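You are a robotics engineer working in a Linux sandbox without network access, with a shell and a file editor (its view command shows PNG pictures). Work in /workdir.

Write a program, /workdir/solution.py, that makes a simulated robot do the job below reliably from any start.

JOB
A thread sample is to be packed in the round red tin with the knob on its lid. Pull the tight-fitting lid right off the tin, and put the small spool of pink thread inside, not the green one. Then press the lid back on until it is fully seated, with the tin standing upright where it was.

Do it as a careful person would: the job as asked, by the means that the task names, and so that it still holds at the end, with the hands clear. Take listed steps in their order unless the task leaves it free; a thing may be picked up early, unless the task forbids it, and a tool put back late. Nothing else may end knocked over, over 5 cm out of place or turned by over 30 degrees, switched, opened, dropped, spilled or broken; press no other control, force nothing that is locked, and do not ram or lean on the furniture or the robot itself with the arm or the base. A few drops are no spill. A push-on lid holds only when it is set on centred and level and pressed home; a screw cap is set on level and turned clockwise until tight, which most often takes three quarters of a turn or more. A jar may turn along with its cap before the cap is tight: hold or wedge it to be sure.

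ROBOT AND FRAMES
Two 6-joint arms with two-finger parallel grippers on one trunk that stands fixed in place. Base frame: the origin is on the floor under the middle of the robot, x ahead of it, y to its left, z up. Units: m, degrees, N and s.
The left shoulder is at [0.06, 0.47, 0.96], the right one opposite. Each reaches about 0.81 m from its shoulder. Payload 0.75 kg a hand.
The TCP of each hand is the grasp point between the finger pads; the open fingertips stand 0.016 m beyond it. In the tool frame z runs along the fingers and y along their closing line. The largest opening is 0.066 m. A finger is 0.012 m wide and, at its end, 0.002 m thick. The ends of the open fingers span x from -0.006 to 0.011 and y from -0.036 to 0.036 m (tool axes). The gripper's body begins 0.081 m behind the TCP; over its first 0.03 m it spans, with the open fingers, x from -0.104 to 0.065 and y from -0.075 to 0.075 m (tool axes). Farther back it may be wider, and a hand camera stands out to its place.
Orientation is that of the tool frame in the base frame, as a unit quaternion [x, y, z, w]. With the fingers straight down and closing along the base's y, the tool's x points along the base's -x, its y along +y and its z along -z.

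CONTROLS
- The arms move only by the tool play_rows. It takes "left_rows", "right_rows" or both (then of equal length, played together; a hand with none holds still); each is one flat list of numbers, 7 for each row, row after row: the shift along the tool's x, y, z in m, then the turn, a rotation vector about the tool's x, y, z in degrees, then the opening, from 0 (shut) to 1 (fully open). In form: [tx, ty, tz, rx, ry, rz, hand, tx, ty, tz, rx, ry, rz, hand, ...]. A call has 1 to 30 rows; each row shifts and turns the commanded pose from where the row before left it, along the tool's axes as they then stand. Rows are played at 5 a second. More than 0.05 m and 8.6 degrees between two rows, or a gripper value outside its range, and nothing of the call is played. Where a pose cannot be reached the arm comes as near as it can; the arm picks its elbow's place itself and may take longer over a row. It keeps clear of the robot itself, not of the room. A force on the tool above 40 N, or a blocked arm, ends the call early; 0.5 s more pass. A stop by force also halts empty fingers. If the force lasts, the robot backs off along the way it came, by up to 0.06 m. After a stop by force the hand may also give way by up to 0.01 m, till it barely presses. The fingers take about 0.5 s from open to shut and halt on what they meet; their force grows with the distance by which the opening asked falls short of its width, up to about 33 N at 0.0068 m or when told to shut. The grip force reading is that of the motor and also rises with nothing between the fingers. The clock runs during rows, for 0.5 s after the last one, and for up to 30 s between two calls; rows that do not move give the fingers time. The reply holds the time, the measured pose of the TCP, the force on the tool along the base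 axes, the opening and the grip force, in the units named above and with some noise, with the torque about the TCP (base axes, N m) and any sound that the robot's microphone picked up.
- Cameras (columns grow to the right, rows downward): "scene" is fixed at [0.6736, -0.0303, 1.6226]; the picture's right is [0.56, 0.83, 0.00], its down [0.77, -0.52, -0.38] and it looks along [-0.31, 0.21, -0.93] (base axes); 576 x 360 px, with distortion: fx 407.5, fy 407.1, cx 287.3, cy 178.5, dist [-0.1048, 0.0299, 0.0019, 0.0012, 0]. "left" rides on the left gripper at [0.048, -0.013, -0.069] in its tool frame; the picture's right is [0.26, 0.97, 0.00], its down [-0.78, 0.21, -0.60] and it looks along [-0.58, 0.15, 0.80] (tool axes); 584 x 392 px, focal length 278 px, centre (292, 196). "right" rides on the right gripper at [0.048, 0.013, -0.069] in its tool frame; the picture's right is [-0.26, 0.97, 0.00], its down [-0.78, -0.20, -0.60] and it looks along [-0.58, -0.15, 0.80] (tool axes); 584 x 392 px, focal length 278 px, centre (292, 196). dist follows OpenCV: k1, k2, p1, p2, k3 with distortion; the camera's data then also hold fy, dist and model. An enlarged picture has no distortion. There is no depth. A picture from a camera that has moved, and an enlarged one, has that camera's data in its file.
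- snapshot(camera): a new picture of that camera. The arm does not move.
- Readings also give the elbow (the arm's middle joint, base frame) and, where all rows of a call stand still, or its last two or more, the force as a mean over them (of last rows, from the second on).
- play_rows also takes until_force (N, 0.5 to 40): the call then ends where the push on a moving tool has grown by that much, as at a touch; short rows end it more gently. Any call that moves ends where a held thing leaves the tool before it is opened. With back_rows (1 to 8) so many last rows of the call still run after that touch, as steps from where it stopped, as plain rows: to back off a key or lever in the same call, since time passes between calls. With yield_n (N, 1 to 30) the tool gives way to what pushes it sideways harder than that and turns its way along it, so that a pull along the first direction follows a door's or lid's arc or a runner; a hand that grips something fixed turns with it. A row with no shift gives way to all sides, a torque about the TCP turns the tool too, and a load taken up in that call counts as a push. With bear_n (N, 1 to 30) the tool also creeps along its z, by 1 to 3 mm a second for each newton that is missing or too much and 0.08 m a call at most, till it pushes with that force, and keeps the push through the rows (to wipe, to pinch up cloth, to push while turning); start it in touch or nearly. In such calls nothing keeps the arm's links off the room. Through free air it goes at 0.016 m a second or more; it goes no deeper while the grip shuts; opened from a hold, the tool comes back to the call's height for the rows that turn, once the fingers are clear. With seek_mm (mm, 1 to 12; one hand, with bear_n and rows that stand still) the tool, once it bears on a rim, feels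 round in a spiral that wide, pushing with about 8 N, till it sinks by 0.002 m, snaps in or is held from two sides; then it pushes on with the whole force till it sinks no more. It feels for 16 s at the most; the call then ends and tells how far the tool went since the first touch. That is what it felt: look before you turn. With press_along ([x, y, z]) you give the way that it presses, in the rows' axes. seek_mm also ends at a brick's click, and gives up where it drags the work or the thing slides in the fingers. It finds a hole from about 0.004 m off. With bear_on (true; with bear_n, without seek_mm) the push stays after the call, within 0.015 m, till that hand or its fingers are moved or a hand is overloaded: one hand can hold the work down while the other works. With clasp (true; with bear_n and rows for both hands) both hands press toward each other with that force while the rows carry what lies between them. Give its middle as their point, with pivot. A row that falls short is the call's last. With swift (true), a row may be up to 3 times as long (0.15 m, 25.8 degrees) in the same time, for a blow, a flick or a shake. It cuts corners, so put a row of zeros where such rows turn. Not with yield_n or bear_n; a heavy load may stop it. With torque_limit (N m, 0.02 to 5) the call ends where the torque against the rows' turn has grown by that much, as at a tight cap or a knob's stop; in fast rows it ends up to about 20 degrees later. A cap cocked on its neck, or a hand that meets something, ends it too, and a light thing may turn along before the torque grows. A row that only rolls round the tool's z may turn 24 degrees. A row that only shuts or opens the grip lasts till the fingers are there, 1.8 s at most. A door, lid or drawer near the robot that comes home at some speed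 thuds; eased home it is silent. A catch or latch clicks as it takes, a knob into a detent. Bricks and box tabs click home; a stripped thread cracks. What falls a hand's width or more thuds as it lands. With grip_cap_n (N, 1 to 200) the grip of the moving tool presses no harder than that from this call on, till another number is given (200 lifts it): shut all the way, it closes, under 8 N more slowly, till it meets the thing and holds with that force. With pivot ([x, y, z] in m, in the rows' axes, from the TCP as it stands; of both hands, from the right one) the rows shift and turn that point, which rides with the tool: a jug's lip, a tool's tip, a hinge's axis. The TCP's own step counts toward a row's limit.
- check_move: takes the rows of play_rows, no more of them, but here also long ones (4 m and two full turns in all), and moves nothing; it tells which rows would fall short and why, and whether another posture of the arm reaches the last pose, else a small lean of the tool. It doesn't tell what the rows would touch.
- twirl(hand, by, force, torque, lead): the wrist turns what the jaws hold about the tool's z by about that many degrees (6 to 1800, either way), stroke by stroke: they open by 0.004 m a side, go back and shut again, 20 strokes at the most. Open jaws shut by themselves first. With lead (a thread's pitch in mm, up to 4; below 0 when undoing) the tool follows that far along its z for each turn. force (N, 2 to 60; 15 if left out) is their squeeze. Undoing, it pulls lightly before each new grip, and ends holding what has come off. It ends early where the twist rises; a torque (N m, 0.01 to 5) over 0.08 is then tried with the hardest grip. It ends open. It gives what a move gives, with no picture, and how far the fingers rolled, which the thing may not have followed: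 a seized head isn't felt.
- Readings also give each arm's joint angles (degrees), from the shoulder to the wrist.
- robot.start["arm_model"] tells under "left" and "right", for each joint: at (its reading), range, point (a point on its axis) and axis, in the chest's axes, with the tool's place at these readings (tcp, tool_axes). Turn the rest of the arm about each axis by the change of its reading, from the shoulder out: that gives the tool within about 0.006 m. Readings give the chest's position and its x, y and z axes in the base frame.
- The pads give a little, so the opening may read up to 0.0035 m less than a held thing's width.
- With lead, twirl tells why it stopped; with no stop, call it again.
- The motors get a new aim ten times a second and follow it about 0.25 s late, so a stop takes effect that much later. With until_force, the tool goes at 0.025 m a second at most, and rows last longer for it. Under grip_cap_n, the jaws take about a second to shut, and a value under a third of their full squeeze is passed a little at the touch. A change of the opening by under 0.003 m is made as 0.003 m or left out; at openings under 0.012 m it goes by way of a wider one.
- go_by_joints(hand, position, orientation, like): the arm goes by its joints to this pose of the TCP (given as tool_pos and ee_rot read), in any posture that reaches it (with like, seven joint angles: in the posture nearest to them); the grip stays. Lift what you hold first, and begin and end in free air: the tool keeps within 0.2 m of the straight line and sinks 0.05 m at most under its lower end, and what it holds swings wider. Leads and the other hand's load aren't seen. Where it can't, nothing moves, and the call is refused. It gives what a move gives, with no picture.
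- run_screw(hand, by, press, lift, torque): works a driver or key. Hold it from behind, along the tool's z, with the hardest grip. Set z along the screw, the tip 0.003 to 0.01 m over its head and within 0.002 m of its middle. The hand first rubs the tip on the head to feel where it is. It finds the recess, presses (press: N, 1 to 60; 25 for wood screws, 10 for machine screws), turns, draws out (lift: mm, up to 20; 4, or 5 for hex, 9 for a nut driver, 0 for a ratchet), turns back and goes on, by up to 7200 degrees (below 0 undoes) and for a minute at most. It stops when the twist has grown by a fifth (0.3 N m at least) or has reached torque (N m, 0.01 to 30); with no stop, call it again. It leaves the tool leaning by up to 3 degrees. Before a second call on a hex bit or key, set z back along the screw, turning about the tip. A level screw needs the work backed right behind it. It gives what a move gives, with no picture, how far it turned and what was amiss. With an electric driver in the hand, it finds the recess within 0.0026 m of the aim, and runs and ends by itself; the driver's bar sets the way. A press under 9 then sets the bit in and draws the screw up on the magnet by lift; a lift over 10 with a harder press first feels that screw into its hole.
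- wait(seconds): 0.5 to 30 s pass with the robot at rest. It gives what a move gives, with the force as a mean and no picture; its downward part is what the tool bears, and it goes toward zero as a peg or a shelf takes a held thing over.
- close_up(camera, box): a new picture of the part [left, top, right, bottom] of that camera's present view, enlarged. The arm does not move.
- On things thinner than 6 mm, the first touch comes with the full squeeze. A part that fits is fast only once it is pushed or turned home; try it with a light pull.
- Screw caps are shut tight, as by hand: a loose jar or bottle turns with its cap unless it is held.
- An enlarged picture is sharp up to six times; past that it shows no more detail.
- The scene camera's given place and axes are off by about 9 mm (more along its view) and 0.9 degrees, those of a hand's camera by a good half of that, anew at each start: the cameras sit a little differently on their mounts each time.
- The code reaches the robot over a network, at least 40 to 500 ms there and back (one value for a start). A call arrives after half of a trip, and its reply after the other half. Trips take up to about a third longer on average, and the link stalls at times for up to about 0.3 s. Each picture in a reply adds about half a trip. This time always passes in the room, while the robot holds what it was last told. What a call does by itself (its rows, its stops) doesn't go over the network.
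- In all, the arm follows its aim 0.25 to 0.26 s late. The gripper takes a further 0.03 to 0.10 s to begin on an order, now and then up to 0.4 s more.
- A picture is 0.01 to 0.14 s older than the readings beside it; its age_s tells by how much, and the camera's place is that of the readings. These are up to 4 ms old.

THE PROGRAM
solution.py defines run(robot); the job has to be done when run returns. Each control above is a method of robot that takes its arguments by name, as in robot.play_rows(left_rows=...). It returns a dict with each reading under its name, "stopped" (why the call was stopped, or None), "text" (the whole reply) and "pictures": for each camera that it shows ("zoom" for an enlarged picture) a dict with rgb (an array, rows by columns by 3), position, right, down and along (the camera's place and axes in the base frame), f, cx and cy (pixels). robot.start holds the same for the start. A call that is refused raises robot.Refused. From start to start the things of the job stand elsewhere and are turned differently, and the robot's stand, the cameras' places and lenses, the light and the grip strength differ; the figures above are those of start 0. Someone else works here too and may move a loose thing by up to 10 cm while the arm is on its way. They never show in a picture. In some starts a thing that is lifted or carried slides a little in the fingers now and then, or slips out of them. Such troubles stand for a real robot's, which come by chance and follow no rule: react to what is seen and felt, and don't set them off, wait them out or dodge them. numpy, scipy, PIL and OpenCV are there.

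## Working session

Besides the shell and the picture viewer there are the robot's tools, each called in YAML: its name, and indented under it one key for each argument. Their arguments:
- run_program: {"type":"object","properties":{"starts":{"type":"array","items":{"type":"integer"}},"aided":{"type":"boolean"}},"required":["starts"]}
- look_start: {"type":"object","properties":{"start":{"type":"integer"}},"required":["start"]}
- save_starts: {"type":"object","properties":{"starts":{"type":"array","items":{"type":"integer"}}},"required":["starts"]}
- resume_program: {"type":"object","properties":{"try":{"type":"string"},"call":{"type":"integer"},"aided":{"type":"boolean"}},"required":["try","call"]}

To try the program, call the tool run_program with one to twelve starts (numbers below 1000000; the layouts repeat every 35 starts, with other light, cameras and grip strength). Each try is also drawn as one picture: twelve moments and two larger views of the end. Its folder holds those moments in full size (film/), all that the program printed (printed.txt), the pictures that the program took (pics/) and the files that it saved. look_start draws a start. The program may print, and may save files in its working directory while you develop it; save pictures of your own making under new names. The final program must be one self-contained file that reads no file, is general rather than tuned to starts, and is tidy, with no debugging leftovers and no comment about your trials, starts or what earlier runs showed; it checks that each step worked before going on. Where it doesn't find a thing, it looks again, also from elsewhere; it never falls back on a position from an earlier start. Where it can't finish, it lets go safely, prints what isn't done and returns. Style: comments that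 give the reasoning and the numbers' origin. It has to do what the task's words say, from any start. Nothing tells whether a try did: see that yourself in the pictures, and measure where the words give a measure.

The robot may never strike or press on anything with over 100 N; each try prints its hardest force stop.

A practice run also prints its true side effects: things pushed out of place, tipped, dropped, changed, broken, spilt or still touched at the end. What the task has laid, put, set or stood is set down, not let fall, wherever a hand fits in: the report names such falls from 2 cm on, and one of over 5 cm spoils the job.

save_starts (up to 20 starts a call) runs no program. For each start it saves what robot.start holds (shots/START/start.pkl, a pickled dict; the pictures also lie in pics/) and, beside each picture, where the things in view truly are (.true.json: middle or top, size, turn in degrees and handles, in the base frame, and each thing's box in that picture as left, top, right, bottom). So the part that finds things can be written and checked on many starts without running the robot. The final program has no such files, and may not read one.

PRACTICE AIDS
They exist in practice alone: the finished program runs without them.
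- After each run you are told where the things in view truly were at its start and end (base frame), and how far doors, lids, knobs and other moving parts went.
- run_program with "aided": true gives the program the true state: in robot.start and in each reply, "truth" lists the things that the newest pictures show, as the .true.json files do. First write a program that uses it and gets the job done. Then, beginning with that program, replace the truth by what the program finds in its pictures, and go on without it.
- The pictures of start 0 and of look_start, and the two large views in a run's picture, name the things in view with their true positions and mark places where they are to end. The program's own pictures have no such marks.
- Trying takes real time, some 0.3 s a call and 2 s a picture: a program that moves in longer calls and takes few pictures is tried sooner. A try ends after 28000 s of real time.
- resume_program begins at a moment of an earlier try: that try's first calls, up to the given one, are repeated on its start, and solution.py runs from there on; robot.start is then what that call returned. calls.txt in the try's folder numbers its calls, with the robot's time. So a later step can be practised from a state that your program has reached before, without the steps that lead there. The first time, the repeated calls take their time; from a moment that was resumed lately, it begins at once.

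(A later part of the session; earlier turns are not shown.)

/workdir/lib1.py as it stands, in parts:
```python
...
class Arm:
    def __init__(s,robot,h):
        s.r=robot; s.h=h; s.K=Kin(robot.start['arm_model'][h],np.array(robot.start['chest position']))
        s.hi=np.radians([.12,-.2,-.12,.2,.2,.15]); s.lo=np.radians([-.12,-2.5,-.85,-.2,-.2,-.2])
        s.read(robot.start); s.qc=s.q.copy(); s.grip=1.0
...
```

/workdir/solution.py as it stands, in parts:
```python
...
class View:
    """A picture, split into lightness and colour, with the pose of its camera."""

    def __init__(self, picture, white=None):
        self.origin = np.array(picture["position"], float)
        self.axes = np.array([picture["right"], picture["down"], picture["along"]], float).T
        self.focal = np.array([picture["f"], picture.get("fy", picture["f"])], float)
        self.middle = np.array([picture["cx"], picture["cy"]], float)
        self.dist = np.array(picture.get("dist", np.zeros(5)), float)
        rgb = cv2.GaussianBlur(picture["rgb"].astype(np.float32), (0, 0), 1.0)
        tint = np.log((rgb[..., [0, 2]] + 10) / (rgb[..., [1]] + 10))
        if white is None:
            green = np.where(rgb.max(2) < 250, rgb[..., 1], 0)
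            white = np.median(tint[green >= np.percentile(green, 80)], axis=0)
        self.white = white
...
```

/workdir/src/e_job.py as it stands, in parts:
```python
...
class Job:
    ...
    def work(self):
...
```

```bash
cd /workdir && cp -r src src_v1 && cat > src/a_head.py <<'E'
"""Open the red tin, put the pink spool into it and press the lid back on.

The arm nearer to the tin pulls the lid off by its knob and lays it on a free part of the table.
The spool is carried into the tin, by way of a stop on the table where no one arm reaches both.
Then the lid is hooked over the rim, pressed home and checked. The hand cameras place each thing
anew at every stage of an approach. After a setback the hands are emptied, and the job goes on
from a fresh look.

Lengths are in m and angles in degrees, but joint angles and rotation vectors are in radians.
"""
from collections import namedtuple

import cv2
import numpy as np
from scipy.ndimage import distance_transform_edt, map_coordinates
from scipy.optimize import least_squares
from scipy.spatial.transform import Rotation

# Sizes, as measured on the things. There is no depth camera, so they give the pictures their scale.
TABLE_Z = 0.75
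TIN_RADIUS, RIM_Z, TIN_FLOOR_Z = 0.083, 0.81, 0.753
# The lid's place is the middle of the circle that outlines its top. Its mouth lies LID_DEPTH lower.
LID_RADIUS, LID_DEPTH = 0.085, 0.015
SEATED_Z, LAID_Z = 0.811, TABLE_Z + LID_DEPTH
KNOB_RADIUS, KNOB_HALF_HEIGHT, KNOB_RISE = 0.010, 0.006, 0.014
SPOOL_RADIUS, SPOOL_LENGTH = 0.014, 0.043
THREAD_RADIUS, THREAD_LENGTH = 0.0122, 0.032

UP = np.array([0.0, 0.0, 1.0])

Disc = namedtuple("Disc", "centre normal")
Spool = namedtuple("Spool", "centre axis match")


# ---------------------------------------------------------------------------------------- Geometry

def turn(vector):
    """Rotation matrix of a rotation vector."""
    return Rotation.from_rotvec(vector).as_matrix()


def turn_between(a, b):
    """The shortest rotation that takes the unit vector a to b."""
    axis = np.cross(a, b)
    sine = np.linalg.norm(axis)
    return turn(axis * np.arctan2(sine, a @ b) / max(sine, 1e-12))


def unit(v):
    return v / np.linalg.norm(v, axis=-1, keepdims=True)


def level(heading):
    """Horizontal unit vectors with these headings, anticlockwise from x."""
    angle = np.radians(heading)
    return np.stack([np.cos(angle), np.sin(angle), 0 * angle], -1)


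def ring(count):
    return level(np.linspace(0, 360, count, endpoint=False))


def grid(*ranges):
    """All combinations of the given values, as rows of a table."""
    return np.stack(np.meshgrid(*ranges, indexing="ij"), -1).reshape(-1, len(ranges))


def at_height(points, z):
    return points * np.array([1.0, 1.0, 0.0]) + np.multiply.outer(z, UP)


def apart(a, b):
    """Horizontal distance."""
    return np.linalg.norm((np.asarray(a) - b)[..., :2], axis=-1)


def slope(direction, other=UP):
    """Angle between two unit vectors."""
    return np.degrees(np.arccos(np.clip(direction @ other, -1, 1)))


E
cat > src/b_vision.py <<'E'
# ---------------------------------------------------------------------------------------- Pictures

class View:
    """A picture, split into lightness and colour, with the pose of its camera.

    red and blue are the logarithms of those channels over green, which brightness and shade
    hardly change. They count from the tint of the brightest fifth of the picture, the pale table,
    so that the camera's colour cast drops out. The tin's red then reads 0.55 to 1.1.
    """

    def __init__(self, picture, white=None):
        self.origin = np.array(picture["position"], float)
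        self.axes = np.array([picture["right"], picture["down"], picture["along"]], float).T
        self.focal = np.array([picture["f"], picture.get("fy", picture["f"])], float)
        self.middle = np.array([picture["cx"], picture["cy"]], float)
        self.dist = np.array(picture.get("dist", np.zeros(5)), float)
        # The blur and the added constants keep the grain of dark parts out of the logarithms.
        rgb = cv2.GaussianBlur(picture["rgb"].astype(np.float32), (0, 0), 1.0)
        tint = np.log((rgb[..., [0, 2]] + 10) / (rgb[..., [1]] + 10))
        if white is None:
            green = np.where(rgb.max(2) < 250, rgb[..., 1], 0)
            white = np.median(tint[green >= np.percentile(green, 80)], axis=0)
        self.white = white
        self.red, self.blue = np.moveaxis(tint - white, 2, 0)
        self.light = np.log(rgb[..., 1] + 30)  # Red things are dark in this one,
        self.value = np.log(rgb.max(2) + 10)  # and only black things in this one.
        self.clear = np.zeros(rgb.shape[:2], np.float32)
        self.clear[2:-2, 2:-2] = 1

    def project(self, points):
        local = (points - self.origin) @ self.axes
        x, y = np.moveaxis(local[..., :2] / np.maximum(local[..., 2:], 1e-3), -1, 0)
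        k1, k2, p1, p2, k3 = self.dist
        r2 = np.minimum(x * x + y * y, 1.2)  # Beyond the corners the polynomial would fold back.
        gain = 1 + r2 * (k1 + r2 * (k2 + r2 * k3)) + 2 * p1 * y + 2 * p2 * x
        return np.stack([x * gain + p2 * r2, y * gain + p1 * r2], -1) * self.focal + self.middle

    def rays(self, pixels):
        flat = ((pixels - self.middle) / self.focal).reshape(-1, 1, 2)
        flat = cv2.undistortPoints(flat, np.eye(3), self.dist).reshape(-1, 2)
        return unit(np.c_[flat, np.ones(len(flat))] @ self.axes.T)

    def onto(self, direction, z):
        """Where a ray from the camera passes the height z."""
        return self.origin + direction * (z - self.origin[2]) / direction[2]

    @staticmethod
    def sample(image, pixels):
        return map_coordinates(image, [pixels[..., 1] - 0.5, pixels[..., 0] - 0.5], order=1)

    def sees(self, pixels):
        return self.sample(self.clear, pixels) > 0.99

    def hide(self, polygon):
        """Leave what lies behind this polygon, with a margin of 3 px, out of all measuring."""
        corners = np.clip(self.project(polygon), -5000, 5000).round().astype(np.int32)
        cv2.fillPoly(self.clear, [corners], 0)
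        cv2.polylines(self.clear, [corners], True, 0, 7)

    def edges(self, curve, image, window):
        """For each point of a curve, the steepest rise of the image from its left to its right.

        The rise is taken over 3 px, the width of a blurred edge; under 0.12 it may be grain.
        """
        pixels = self.project(curve)
        along = unit(np.gradient(pixels, axis=0) + 1e-9)
        across = np.stack([-along[:, 1], along[:, 0]], -1)
        steps = np.arange(-window - 1.5, window + 1.6, 0.25)
        probes = pixels[:, None] + steps[:, None] * across[:, None]
        profile, seen = self.sample(image, probes), self.sees(probes)
        rise = (profile[:, 12:] - profile[:, :-12]) * (seen[:, 12:] & seen[:, :-12])
        found = pixels + steps[6:-6][rise.argmax(1), None] * across
        return found, across, rise.max(1) > 0.12, self.sees(pixels)


def fit_outline(view, outline, spread, windows):
    """The x that lays the curves of outline(x) on edges, and the share of them that it does lay so.

    x stays near zero, as far as spread says, where the picture leaves it open. The edges are
    sought in ever narrower windows (px), and those far from the curve count for little.
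    """
    x = np.zeros(len(spread))
    for window in windows:
        parts = [view.edges(curve, image, window) for curve, image in outline(x)]
        found, across, strong, seen = (np.concatenate(part) for part in zip(*parts))

        def misses(x):
            points = np.vstack([curve for curve, _ in outline(x)])
            return ((view.project(points) - found) * across).sum(1)

        for _ in range(4):
            miss = misses(x)
            jacobian = np.stack([misses(x + d) - miss for d in 1e-5 * np.eye(len(x))], 1) / 1e-5
            weighted = jacobian.T * (strong & seen) / (1 + (4 * miss / window) ** 2)
            x = x - np.linalg.solve(weighted @ jacobian + np.diag(1 / spread ** 2),
                                    weighted @ miss + x / spread ** 2)
    agreed = (strong & seen & (np.abs(misses(x)) < 1.5)).sum()
    return x, agreed / (seen.sum() + 5)


def finger_outlines(width):
    """The two fingers as a hand camera sees them, in tool axes; measured in its pictures.

    The corners run from the far edge over the tip to the edge on the camera's side and back.
    """
    corners = np.array([[-0.0269, 0.0063, -0.070], [-0.0004, 0, 0.0154], [0.0097, 0, 0.0154],
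                        [0.0172, 0.0168, -0.022], [0.026, 0.06, -0.02], [0, 0.15, -0.05]])
    corners[:, 1] += width / 2
    return corners, corners * [1, -1, 1]


def find_camera_offset(view, tcp, axes, width):
    """How far a hand camera truly sits from its given place, in tool axes; None if unclear.

    The black fingertips show it: their place in the tool frame is known. The search spans three
    times the 6 mm by which the camera's place is said to be off.
    """
    edges = []
    for (far, heel, toe, near, *_), order in zip(finger_outlines(width), (-1, 1)):
        for a, b, count in ((heel + 0.35 * (far - heel), heel, 14), (heel, toe, 8),
                            (toe, toe + 0.5 * (near - toe), 14)):
            edges.append((a + np.linspace(0.12, 0.88, count)[:, None] * (b - a))[::order])
    fine = np.linspace(-0.018, 0.018, 25)
    shifts, score = grid(fine, fine, fine[::2]), 0
    for edge in edges:
        pixels = view.project(tcp + (edge - shifts[:, None]) @ axes.T)
        along = unit(pixels[:, -1:] - pixels[:, :1])
        across = 4 * np.stack([-along[..., 1], along[..., 0]], -1)
        rise = view.sample(view.value, pixels + across) - view.sample(view.value, pixels - across)
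        score = score + (np.clip(rise, 0, 0.7) * view.sees(pixels - across)).sum(1)
    rough = shifts[score.argmax()]
    x, support = fit_outline(
        view, lambda x: [(tcp + (edge - rough - x) @ axes.T, view.value) for edge in edges],
        np.full(3, 0.004), (8, 5, 3))
    return rough + x if support > 0.6 else None


def search_disc(view, near, span, is_lid, resting):
    """The likeliest pose of the lid, or of the open tin's rim, within span (x, y) of near.

    resting(places) tells how the thing would lie at each place. The score, 0 to 1, is the share of
    its outline with the pale table just outside. To tell it from the red papers nearby, the lid
    must also be red around a grey knob; the open tin must be bare metal inside.
    """
    radius = LID_RADIUS if is_lid else TIN_RADIUS
    for step, (dx, dy) in ((0.008, span), (0.002, (0.01, 0.01))):
        places = near + grid(np.arange(-dx, dx + 1e-6, step), np.arange(-dy, dy + 1e-6, step), [0])
        centres, normals = (part[:, None] for part in resting(places))
        outward = unit(ring(48) - (ring(48) * normals).sum(-1, keepdims=True) * normals)
        edge = centres + radius * outward
        # Where the wall faces the camera, its foot makes the outline.
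        wall = np.where(normals[..., 2:] > 0.99, centres[..., 2:] - TABLE_Z, LID_DEPTH) * normals
        foot = edge - wall * (((view.origin - edge) * outward).sum(-1, keepdims=True) > 0)
        gap = (0.003 + step / 2) * outward
        inner, outer = view.project(foot - gap), view.project(foot + gap)
        seen = view.sees(inner) & view.sees(outer)
        rise = view.sample(view.light, outer) - view.sample(view.light, inner)
        score = (np.clip(rise / 0.4, 0, 1) * seen).sum(1) / (seen.sum(1) + 4)
        face = view.project(centres + radius * np.hstack([0.35 * outward[:, ::8], 0.6 * outward[:, ::4]]))
        agrees = view.sees(face) & ((view.sample(view.red, face) > 0.45) == is_lid)
        score *= np.minimum(1, 1.3 * agrees.sum(1) / (view.sees(face).sum(1) + 1))
        if is_lid:
            knob = view.project(centres + KNOB_RISE * normals)[:, 0]
            score *= np.where(view.sample(view.red, knob) < 0.3, 1, 0.5)
        best = score.argmax()
        near = places[best]
    return Disc(centres[best, 0], normals[best, 0]), score[best]


def knob_outline(view, centre, axes):
    """The half of the knob's outline that is up in the picture; the other half mirrors the lid."""
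    shape = axes * [KNOB_RADIUS, KNOB_RADIUS, KNOB_HALF_HEIGHT]  # Takes a unit ball to the knob.
    knob = centre + KNOB_RISE * axes[:, 2]
    eye = np.linalg.solve(shape, view.origin - knob)
    toward, near = unit(eye), 1 / np.linalg.norm(eye)
    side = unit(np.cross(toward, np.linalg.solve(shape, view.axes[:, 1])))
    arc = level(np.linspace(-10, 190, 30)) @ np.array([-side, np.cross(side, toward), toward])
    return knob + (arc * np.sqrt(1 - near ** 2) + near * toward) @ shape.T


def fit_disc(view, guess, is_lid, shift, lean):
    """The exact pose of the lid or the rim, and the share of its outline that bears it out.

    shift and lean tell how far the guess is likely to be off.
    """
    circle = ring(240) * (LID_RADIUS if is_lid else TIN_RADIUS)
    start = turn_between(UP, guess.normal)

    def pose(x):
        return guess.centre + x[:3], turn([x[3], x[4], 0]) @ start

    def outline(x):
        centre, axes = pose(x)
        curves = [(centre + circle @ axes.T, view.light)]
        if is_lid:
            curves.append((knob_outline(view, centre, axes), view.red))
        return curves

    spread = np.array([shift] * 3 + [np.radians(lean)] * 2)
    x, support = fit_outline(view, outline, spread, (20, 10, 5, 3))
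    centre, axes = pose(x)
    return Disc(centre, axes[:, 2]), support


E
cat > src/c_spool.py <<'E'
def thread_cover(view, rays, centre, axis):
    """How far each ray's pixel (0 to 1) would show the thread of a spool in that pose."""
    eye = view.origin - centre
    eye_along, ray_along = eye @ axis, rays @ axis
    eye_across, ray_across = eye - eye_along * axis, rays - np.outer(ray_along, axis)
    sine = np.linalg.norm(ray_across, axis=1) + 1e-9

    def off_axis(depth):
        return np.linalg.norm(eye_across + depth[:, None] * ray_across, axis=1)

    # The ray has to hit the cylinder, between its ends, and to pass the nearer flange.
    nearest = -(ray_across @ eye_across) / sine ** 2
    miss = off_axis(nearest)
    hit = nearest - np.sqrt(np.maximum(THREAD_RADIUS ** 2 - miss ** 2, 0)) / sine
    margins = [THREAD_RADIUS - miss, (THREAD_LENGTH / 2 - np.abs(eye_along + hit * ray_along)) * sine]
    if abs(eye_along) > THREAD_LENGTH:
        flange = (np.sign(eye_along) * THREAD_LENGTH / 2 - eye_along) / (ray_along + 1e-12)
        margins.append((off_axis(flange) - SPOOL_RADIUS) * np.abs(ray_along))
    pixel = np.linalg.norm(eye) / view.focal[0]
    return 0.5 + 0.5 * np.tanh(np.min(margins, axis=0) / pixel)


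def fit_spool(view, rays, shown, stride, middle, heading):
    """Fit a spool, standing (heading None) or lying, to the thread shown along every stride-th ray.

    Its match is the overlap, 0 to 1, of the thread as shown and as it would then look.
    """
    lying = heading is not None
    height = TABLE_Z + (SPOOL_RADIUS if lying else SPOOL_LENGTH / 2)
    guess = view.onto(middle, height)
    # This weight makes an outline that is off by a pixel or two cost as much as 6 mm of height.
    weight = stride / np.sqrt(0.6 * stride * np.sqrt(shown.sum()))

    def pose(x):  # x is in mm and in steps of 3 degrees, which move the outline about alike.
        return guess + x[:3] / 1000, level(heading + 3 * x[3]) if lying else UP

    def misses(x):
        return np.r_[(thread_cover(view, rays, *pose(x)) - shown) * weight, x[2] / 6, x[3] / 50]

    for _ in range(2):  # First bring the middles of the drawn and the shown thread together.
        drawn = thread_cover(view, rays, *pose(np.zeros(4))) @ rays + 1e-6 * middle
        guess = guess + view.onto(middle, height) - view.onto(drawn, height)
    centre, axis = pose(least_squares(misses, np.zeros(4), max_nfev=15).x)
    cover = thread_cover(view, rays, centre, axis)
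    return Spool(centre, axis, np.minimum(cover, shown).sum() / np.maximum(cover, shown).sum())


def find_spools(view, colour):
    """All patches of "pink" or "green" that could be a spool on the table, the best match first."""
    if colour == "pink":
        # The thread reads 0.4 in red and 0.15 in blue; the tin is redder and has no such blue.
        tone = view.red * ((view.red < 0.7) & (view.blue > 0.14 * view.red))
    else:
        tone = -np.maximum(view.red, view.blue)
    mask = ((tone > 0.22) & (view.clear > 0)).astype(np.uint8)
    mask = cv2.morphologyEx(mask, cv2.MORPH_OPEN, np.ones((3, 3), np.uint8))
    count, labels, stats, middles = cv2.connectedComponentsWithStats(mask)
    spools = []
    for label in range(1, count):
        left, top, width, height, area = stats[label]
        middle = view.rays(middles[label] + 0.5)[0]
        distance = (TABLE_Z + SPOOL_LENGTH / 2 - view.origin[2]) / min(middle[2], -1e-3)
        # The length in px that a spool would have there; things are stretched toward the corners.
        size = SPOOL_LENGTH * view.focal[0] / distance / (middle @ view.axes[:, 2]) ** 1.5
        if area < 25 or not 0 < distance < 0.7 or not 0.04 < area / size ** 2 < 1.3:
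            continue
        pad = int(0.4 * size) + 3
        box = np.s_[max(top - pad, 0):min(top + height + pad, mask.shape[0]),
                    max(left - pad, 0):min(left + width + pad, mask.shape[1])]
        patch, clear = labels[box] == label, view.clear[box] > 0
        away = distance_transform_edt(~patch)
        around = (away > 2 + 0.05 * size) & (away < pad) & clear
        if not around.any() or (view.red[box][around] > 0.3).mean() > 0.4:
            continue  # A patch amid red is print on the papers, or a gleam on the tin.
        shown = np.clip(2 * tone[box] / np.percentile(tone[box][patch], 70) - 0.5, 0, 1) * (away < 4)
        stride = 1 + int(size / 40)
        used = np.zeros_like(clear)
        used[::stride, ::stride] = clear[::stride, ::stride]
        rows, columns = np.mgrid[box]
        rays = view.rays(np.c_[columns[used], rows[used]] + 0.5)
        fits = [fit_spool(view, rays, shown[used], stride, middle, heading)
                for heading in (None, 0, 45, 90, 135)]
        # A lying spool has one more freedom to fit with, so it has to match clearly better.
        spools.append(max(fits, key=lambda fit: fit.match + 0.05 * fit.axis[2]))
    return sorted(spools, key=lambda spool: -spool.match)


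def bare_table(view, cells):
    """Which of these points show the table's own tint, and are no darker than its shadows."""
    pixels = view.project(cells)
    red, blue, light = (view.sample(cv2.GaussianBlur(image, (0, 0), 1.5), pixels)
                        for image in (view.red, view.blue, view.light))
    plain = view.sees(pixels) & (np.abs(red) < 0.12) & (np.abs(blue) < 0.12)
    if not plain.any():
        return plain
    return plain & (light > np.percentile(light[plain], 70) - 0.7)


E
cat > src/d_arm.py <<'E'
# -------------------------------------------------------------------------------------------- Arms

class Setback(Exception):
    """A step did not work. The job goes on from a fresh look."""


JOINTS = [0, 1, 3, 4, 5, 6]  # Of the seven readings, the third is no joint and stays at zero.
DOWN = np.diag([-1.0, 1.0, -1.0])  # Tool axes with the fingers down, closing along the base's y.
PAD_X = 0.004  # The middle of the pads, along the tool's x.
# By the arm model, upper arm and forearm are equally long. Fully stretched, they jam and the force
# readings grow, so the wrist is kept within REACH of the shoulder.
ARM_LENGTH, REACH, WRIST_TO_TCP = 0.606, 0.58, 0.2
TRAVEL_Z = 0.865  # With the TCP this high, a held spool or lid clears the rim by 2 cm.
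# Friction and sag leave each joint short of its command. This is by how much the command has to
# lead a joint that turns forward (first row) or backward, read off as command minus reading.
# It changes with posture and load, so each arm learns it on the way, within LEAD_RANGE.
LEAD = np.radians([[0.12, -0.2, -0.12, 0.2, 0.2, 0.15], [-0.12, -2.5, -0.85, -0.2, -0.2, -0.2]])
LEAD_RANGE = np.radians([0.2, 1.3, 0.7, 0.2, 0.4, 0.2])


def tool_axes(heading, tilt):
    """Tool axes with the fingers tilted from straight down toward a heading, closing across it."""
    return turn(np.radians([0, 0, heading])) @ turn(np.radians([0, -tilt, 0])) @ DOWN


def stand_off(point, axes, distance):
    """The TCP that has a point this far ahead: between the pads if near, in good view if far."""
    return point - axes @ [min(PAD_X, 0.026 - 0.325 * distance), 0, distance]


class Arm:
    """One arm with its gripper and camera. tcp and axes are its corrected pose."""

    def __init__(self, robot, name):
        self.robot, self.name = robot, name
        model, chest = robot.start["arm_model"][name], np.array(robot.start["chest position"])
        self.zero = np.radians(model["at"])[JOINTS]
        self.limits = np.radians(model["range"])[JOINTS].T
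        self.points = np.array(model["point"])[JOINTS] + chest
        self.pivots = unit(np.array(model["axis"], float)[JOINTS])
        self.zero_tcp = np.array(model["tcp"]) + chest
        self.zero_axes = Rotation.from_matrix(np.array(model["tool_axes"]).T).as_matrix()
        self.shoulder = self.points[1]
        self.lead = LEAD.copy()
        self.lean, self.bias = np.eye(3), np.zeros(3)  # From the pose as read to the true one.
        self.camera_offset = self.white = None
        self.opening, self.parked = 1.0, False
        self.taken_from = None  # While something is held: the pose in which it was taken.
        self.latched = False  # Whether the lid's last sound was that of snapping home.
        self.adrift = True  # Whether command may differ from what the robot holds as commanded.
        self.read(robot.start)
        self.command = self.joints
        self.look(robot.start)

    # Kinematics

    def forward(self, joints):
        """TCP, tool axes and Jacobian at these joint angles."""
        axes, shift, points, pivots = np.eye(3), np.zeros(3), [], []
        parts = turn(self.pivots * (joints - self.zero)[:, None])
        for point, pivot, part in zip(self.points, self.pivots, parts):
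            points.append(axes @ point + shift)
            pivots.append(axes @ pivot)
            shift, axes = shift + axes @ (point - part @ point), axes @ part
        tcp = axes @ self.zero_tcp + shift
        return tcp, axes @ self.zero_axes, np.hstack([np.cross(pivots, tcp - points), pivots]).T

    def inverse(self, tcp, axes, joints):
        """The joint angles for a pose, by damped Newton steps from the given ones."""
        for _ in range(60):
            at, turned, jacobian = self.forward(joints)
            error = np.r_[tcp - at, Rotation.from_matrix(axes @ turned.T).as_rotvec()]
            if np.abs(error).max() < 1e-5:
                return joints
            step = jacobian.T @ np.linalg.solve(jacobian @ jacobian.T + 1e-5 * np.eye(6), error)
            joints = np.clip(joints + step * min(1, 0.3 / np.abs(step).max()), *self.limits)
        raise Setback(f"the {self.name} arm cannot reach its goal")

    def heading(self, point):
        return np.degrees(np.arctan2(point[1] - self.shoulder[1], point[0] - self.shoulder[0]))

    def posture(self, tcps, axes):
        """The wrist's distance from the shoulder, and how far the tool bends down from the forearm."""
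        wrists = tcps - WRIST_TO_TCP * axes[:, 2] - self.shoulder
        stretch = np.linalg.norm(wrists, axis=-1)
        forearm = np.arcsin(wrists[..., 2] / stretch) - np.arccos(np.minimum(stretch / ARM_LENGTH, 1))
        return stretch, np.degrees(forearm - np.arcsin(np.clip(axes[2, 2], -1, 1)))

    def tilt_for(self, point, distance, least=0):
        """The least tilt of the fingers, away from the shoulder, that reaches so far before a point."""
        for tilt in range(least, 61, 5):
            axes = tool_axes(self.heading(point), tilt)
            tcp = stand_off(point, axes, distance)
            if self.posture(at_height(tcp, max(tcp[2], TRAVEL_Z)), axes)[0] < REACH:
                return tilt
        raise Setback(f"the {self.name} arm cannot reach its goal")

    # Sensing

    def lean_at(self, tcp):
        """The error of the read orientation. It stems from the joints, so it swings with the arm."""
        heading = turn(np.radians([0, 0, self.heading(tcp)]))
        return heading @ self.lean @ heading.T

    def correct(self, seen, height):
        """Correct the readings by a disc that is known to lie level at that height; return it so."""
        upright = turn_between(seen.normal, UP)
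        centre = self.tcp + upright @ (seen.centre - self.tcp)
        heading = turn(np.radians([0, 0, self.heading(self.tcp)]))
        self.lean = heading.T @ upright @ heading @ self.lean
        self.shift((height - centre[2]) * UP)
        return Disc(at_height(centre, height), UP)

    def shift(self, by):
        self.bias = self.bias + by
        self.read(self.reply)

    def read(self, reply):
        self.reply = reply
        tcp = np.array(reply[self.name + "_tool_pos"])
        axes = Rotation.from_quat(reply[self.name + "_ee_rot"]).as_matrix()
        self.tcp = tcp + self.bias
        self.axes = self.lean_at(self.tcp) @ axes
        self.width = reply[self.name + "_gripper_width"]
        self.joints = self.inverse(tcp, axes, np.radians(reply[self.name + "_joint angles"])[JOINTS])
        heard = str(reply.get("heard", ""))
        if "snap" in heard or "pop" in heard:
            self.latched = heard.rfind("snap") > heard.rfind("pop")

    def look(self, reply=None):
        """The hand camera's view, from its corrected pose and with the fingers masked."""
        picture = (reply or self.robot.snapshot(camera=self.name))["pictures"][self.name]
        view = View(picture, self.white)
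        self.white = view.white  # From close by, the table is no longer the bulk of the picture.
        lean = self.lean_at(self.tcp)
        view.origin = self.tcp + lean @ (view.origin + self.bias - self.tcp)
        view.axes = lean @ view.axes
        if self.camera_offset is None and self.width > 0.06:
            self.camera_offset = find_camera_offset(view, self.tcp, self.axes, self.width)
        if self.camera_offset is not None:
            view.origin = view.origin + self.axes @ self.camera_offset
        for finger in finger_outlines(self.width):
            view.hide(self.tcp + finger @ self.axes.T)
        return view

    # Moving

    def play(self, commands, **options):
        """Command these joint angles in turn, as rows within the limits of play_rows."""
        rows, waiting, last = [], list(commands), self.command
        tcp, axes, _ = self.forward(last)
        while waiting:
            to, turned, _ = self.forward(waiting[0])
            spin = Rotation.from_matrix(axes.T @ turned).as_rotvec(degrees=True)
            if np.linalg.norm(to - tcp) > 0.045 or np.linalg.norm(spin) > 8:
                waiting.insert(0, (last + waiting[0]) / 2)
                continue
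            rows.append([*(axes.T @ (to - tcp)), *spin, self.opening])
            tcp, axes, last = to, turned, waiting.pop(0)
        self.command = last
        for first in range(0, len(rows), 30):
            options[self.name + "_rows"] = np.ravel(rows[first:first + 30]).tolist()
            reply = self.robot.play_rows(**options)
            self.read(reply)
            if reply["stopped"] or "out of reach" in reply["text"]:
                raise Setback(reply["stopped"] or f"the {self.name} arm fell short of its goal")

    def anchor(self, tcp, axes):
        """Go to a pose as it is read, by the one call that names it outright; command is then sure."""
        self.read(self.robot.go_by_joints(
            hand=self.name, position=tcp.tolist(),
            orientation=Rotation.from_matrix(axes).as_quat().tolist(),
            like=self.reply[self.name + "_joint angles"]))
        self.command, self.adrift = self.inverse(tcp, axes, self.joints), False

    def move(self, tcp, axes, step=0.02, free=True):
        """Go straight to a pose, by up to step a row; return by how much the TCP missed it.

        Each joint is led past its friction in the way that it turns. The move begins and ends
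        slowly, so that nothing overshoots. Only moves through free air teach the lead.
        """
        self.parked = False
        spin = Rotation.from_matrix(axes @ self.axes.T).as_rotvec()
        length = max(np.linalg.norm(tcp - self.tcp), 0.17 * np.linalg.norm(spin), 1e-6)
        joints = turned_at = self.joints
        lead, sense, run = self.command - joints, np.zeros(6), np.zeros(6)
        done, commands = 0.0, []
        while done < length:
            done += min(step, 0.004 + done, max(0.0025, (length - done) / 2))
            share = min(1, done / length)
            point = self.tcp + share * (tcp - self.tcp)
            to_read = self.lean_at(point).T @ turn(share * spin) @ self.axes
            before, joints = joints, self.inverse(point - self.bias, to_read, joints)
            # A joint counts as turning after 0.08 degrees, just over the readings' noise.
            moving = np.abs(joints - turned_at) > np.radians(0.08)
            now = np.where(moving, np.sign(joints - turned_at), sense)
            run = np.where(now == sense, run, 0) + np.abs(joints - before)
            sense, turned_at = now, np.where(moving, joints, turned_at)
            lead = np.select([sense > 0, sense < 0], self.lead, lead)
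            commands += [joints + lead] if commands else [before + lead, joints + lead]
        self.play(commands + commands[-1:])
        if free and not self.adrift:
            ran = np.array([sense > 0, sense < 0]) & (run > np.radians(0.25))
            self.lead += 0.5 * ran * (self.command - self.joints - self.lead)
            self.lead = np.clip(self.lead, LEAD - LEAD_RANGE, LEAD + LEAD_RANGE)
        return np.linalg.norm(self.tcp - tcp)

    def rise(self, height=TRAVEL_Z):
        """Go straight up to that height, if lower. The soft shoulder may need a second go."""
        tcp, axes = at_height(self.tcp, height), self.axes
        for _ in range(2):
            if self.tcp[2] < height - 0.006:
                self.move(tcp, axes, 0.012)
        if self.adrift:
            self.anchor(*self.forward(self.command)[:2])

    def travel(self, tcp, axes):
        """Go to a pose by way of the free air over the things."""
        self.rise()
        self.move(at_height(tcp, max(tcp[2], TRAVEL_Z)), axes, 0.025)
        if tcp[2] < TRAVEL_Z - 0.005:
            self.move(tcp, axes)

    def lower(self, tcp, axes):
        """Go down over tcp till what is held bears on something; return how far above tcp that is.

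        Friction swamps the force reading, so the touch is told by the hand lagging behind its aim
        and sinking no more. The arm gives about 1 mm a newton: steps of 5 mm press with 5 to 10 N.
        """
        aim = height = self.tcp[2] - tcp[2]
        while aim > -0.014:
            aim -= 0.005 if height - aim > 0.004 else np.clip(aim - 0.008, 0.005, 0.02)
            self.move(tcp + aim * UP, axes, 0.008, free=False)
            before, height = height, self.tcp[2] - tcp[2]
            if height - aim > 0.004 and before - height < 0.002:
                break
        return height

    def unloaded(self):
        """The command nearest to the present one that friction alone withstands."""
        return self.joints + np.clip(self.command - self.joints, self.lead[1], self.lead[0])

    def press(self, force):
        """Bear straight down with that force (N) for 2 s. The push stays after the call."""
        self.play([self.command] * 10, bear_n=force, press_along=(-UP @ self.axes).tolist())
        self.command, self.adrift = self.unloaded(), True

    def jaws(self, opening):
        self.opening = opening
        self.play([self.command] * 3)

    def take(self, least, most):
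        """Shut the fingers, and make sure that they halt on something of the right width."""
        self.jaws(0.0)
        if not least < self.width < most:
            raise Setback(f"the fingers shut to {self.width:.4f} m, so the grip missed")
        self.taken_from = self.tcp, self.axes

    def let_go(self, opening):
        """Stop pushing, open only so far as to come free, and open fully once above the things."""
        self.play([self.unloaded()])
        self.taken_from = None
        self.jaws(opening)
        self.rise()
        self.jaws(1.0)

    def park(self):
        """Wait ahead of the own shoulder, out of the way of the other arm and the scene camera."""
        if self.parked:
            return
        tcp = self.shoulder * [1, 1.1, 1] + [0.21, 0, 0.07]
        if self.tcp[2] < 0.95:  # go_by_joints may sink by 0.05 m, so it has to begin well up.
            self.rise()
            self.move(at_height(0.7 * self.tcp + 0.3 * tcp, 0.96), self.axes, 0.025)
        self.anchor(tcp, DOWN)
        self.parked = True


E
```

```text
(no output)
```

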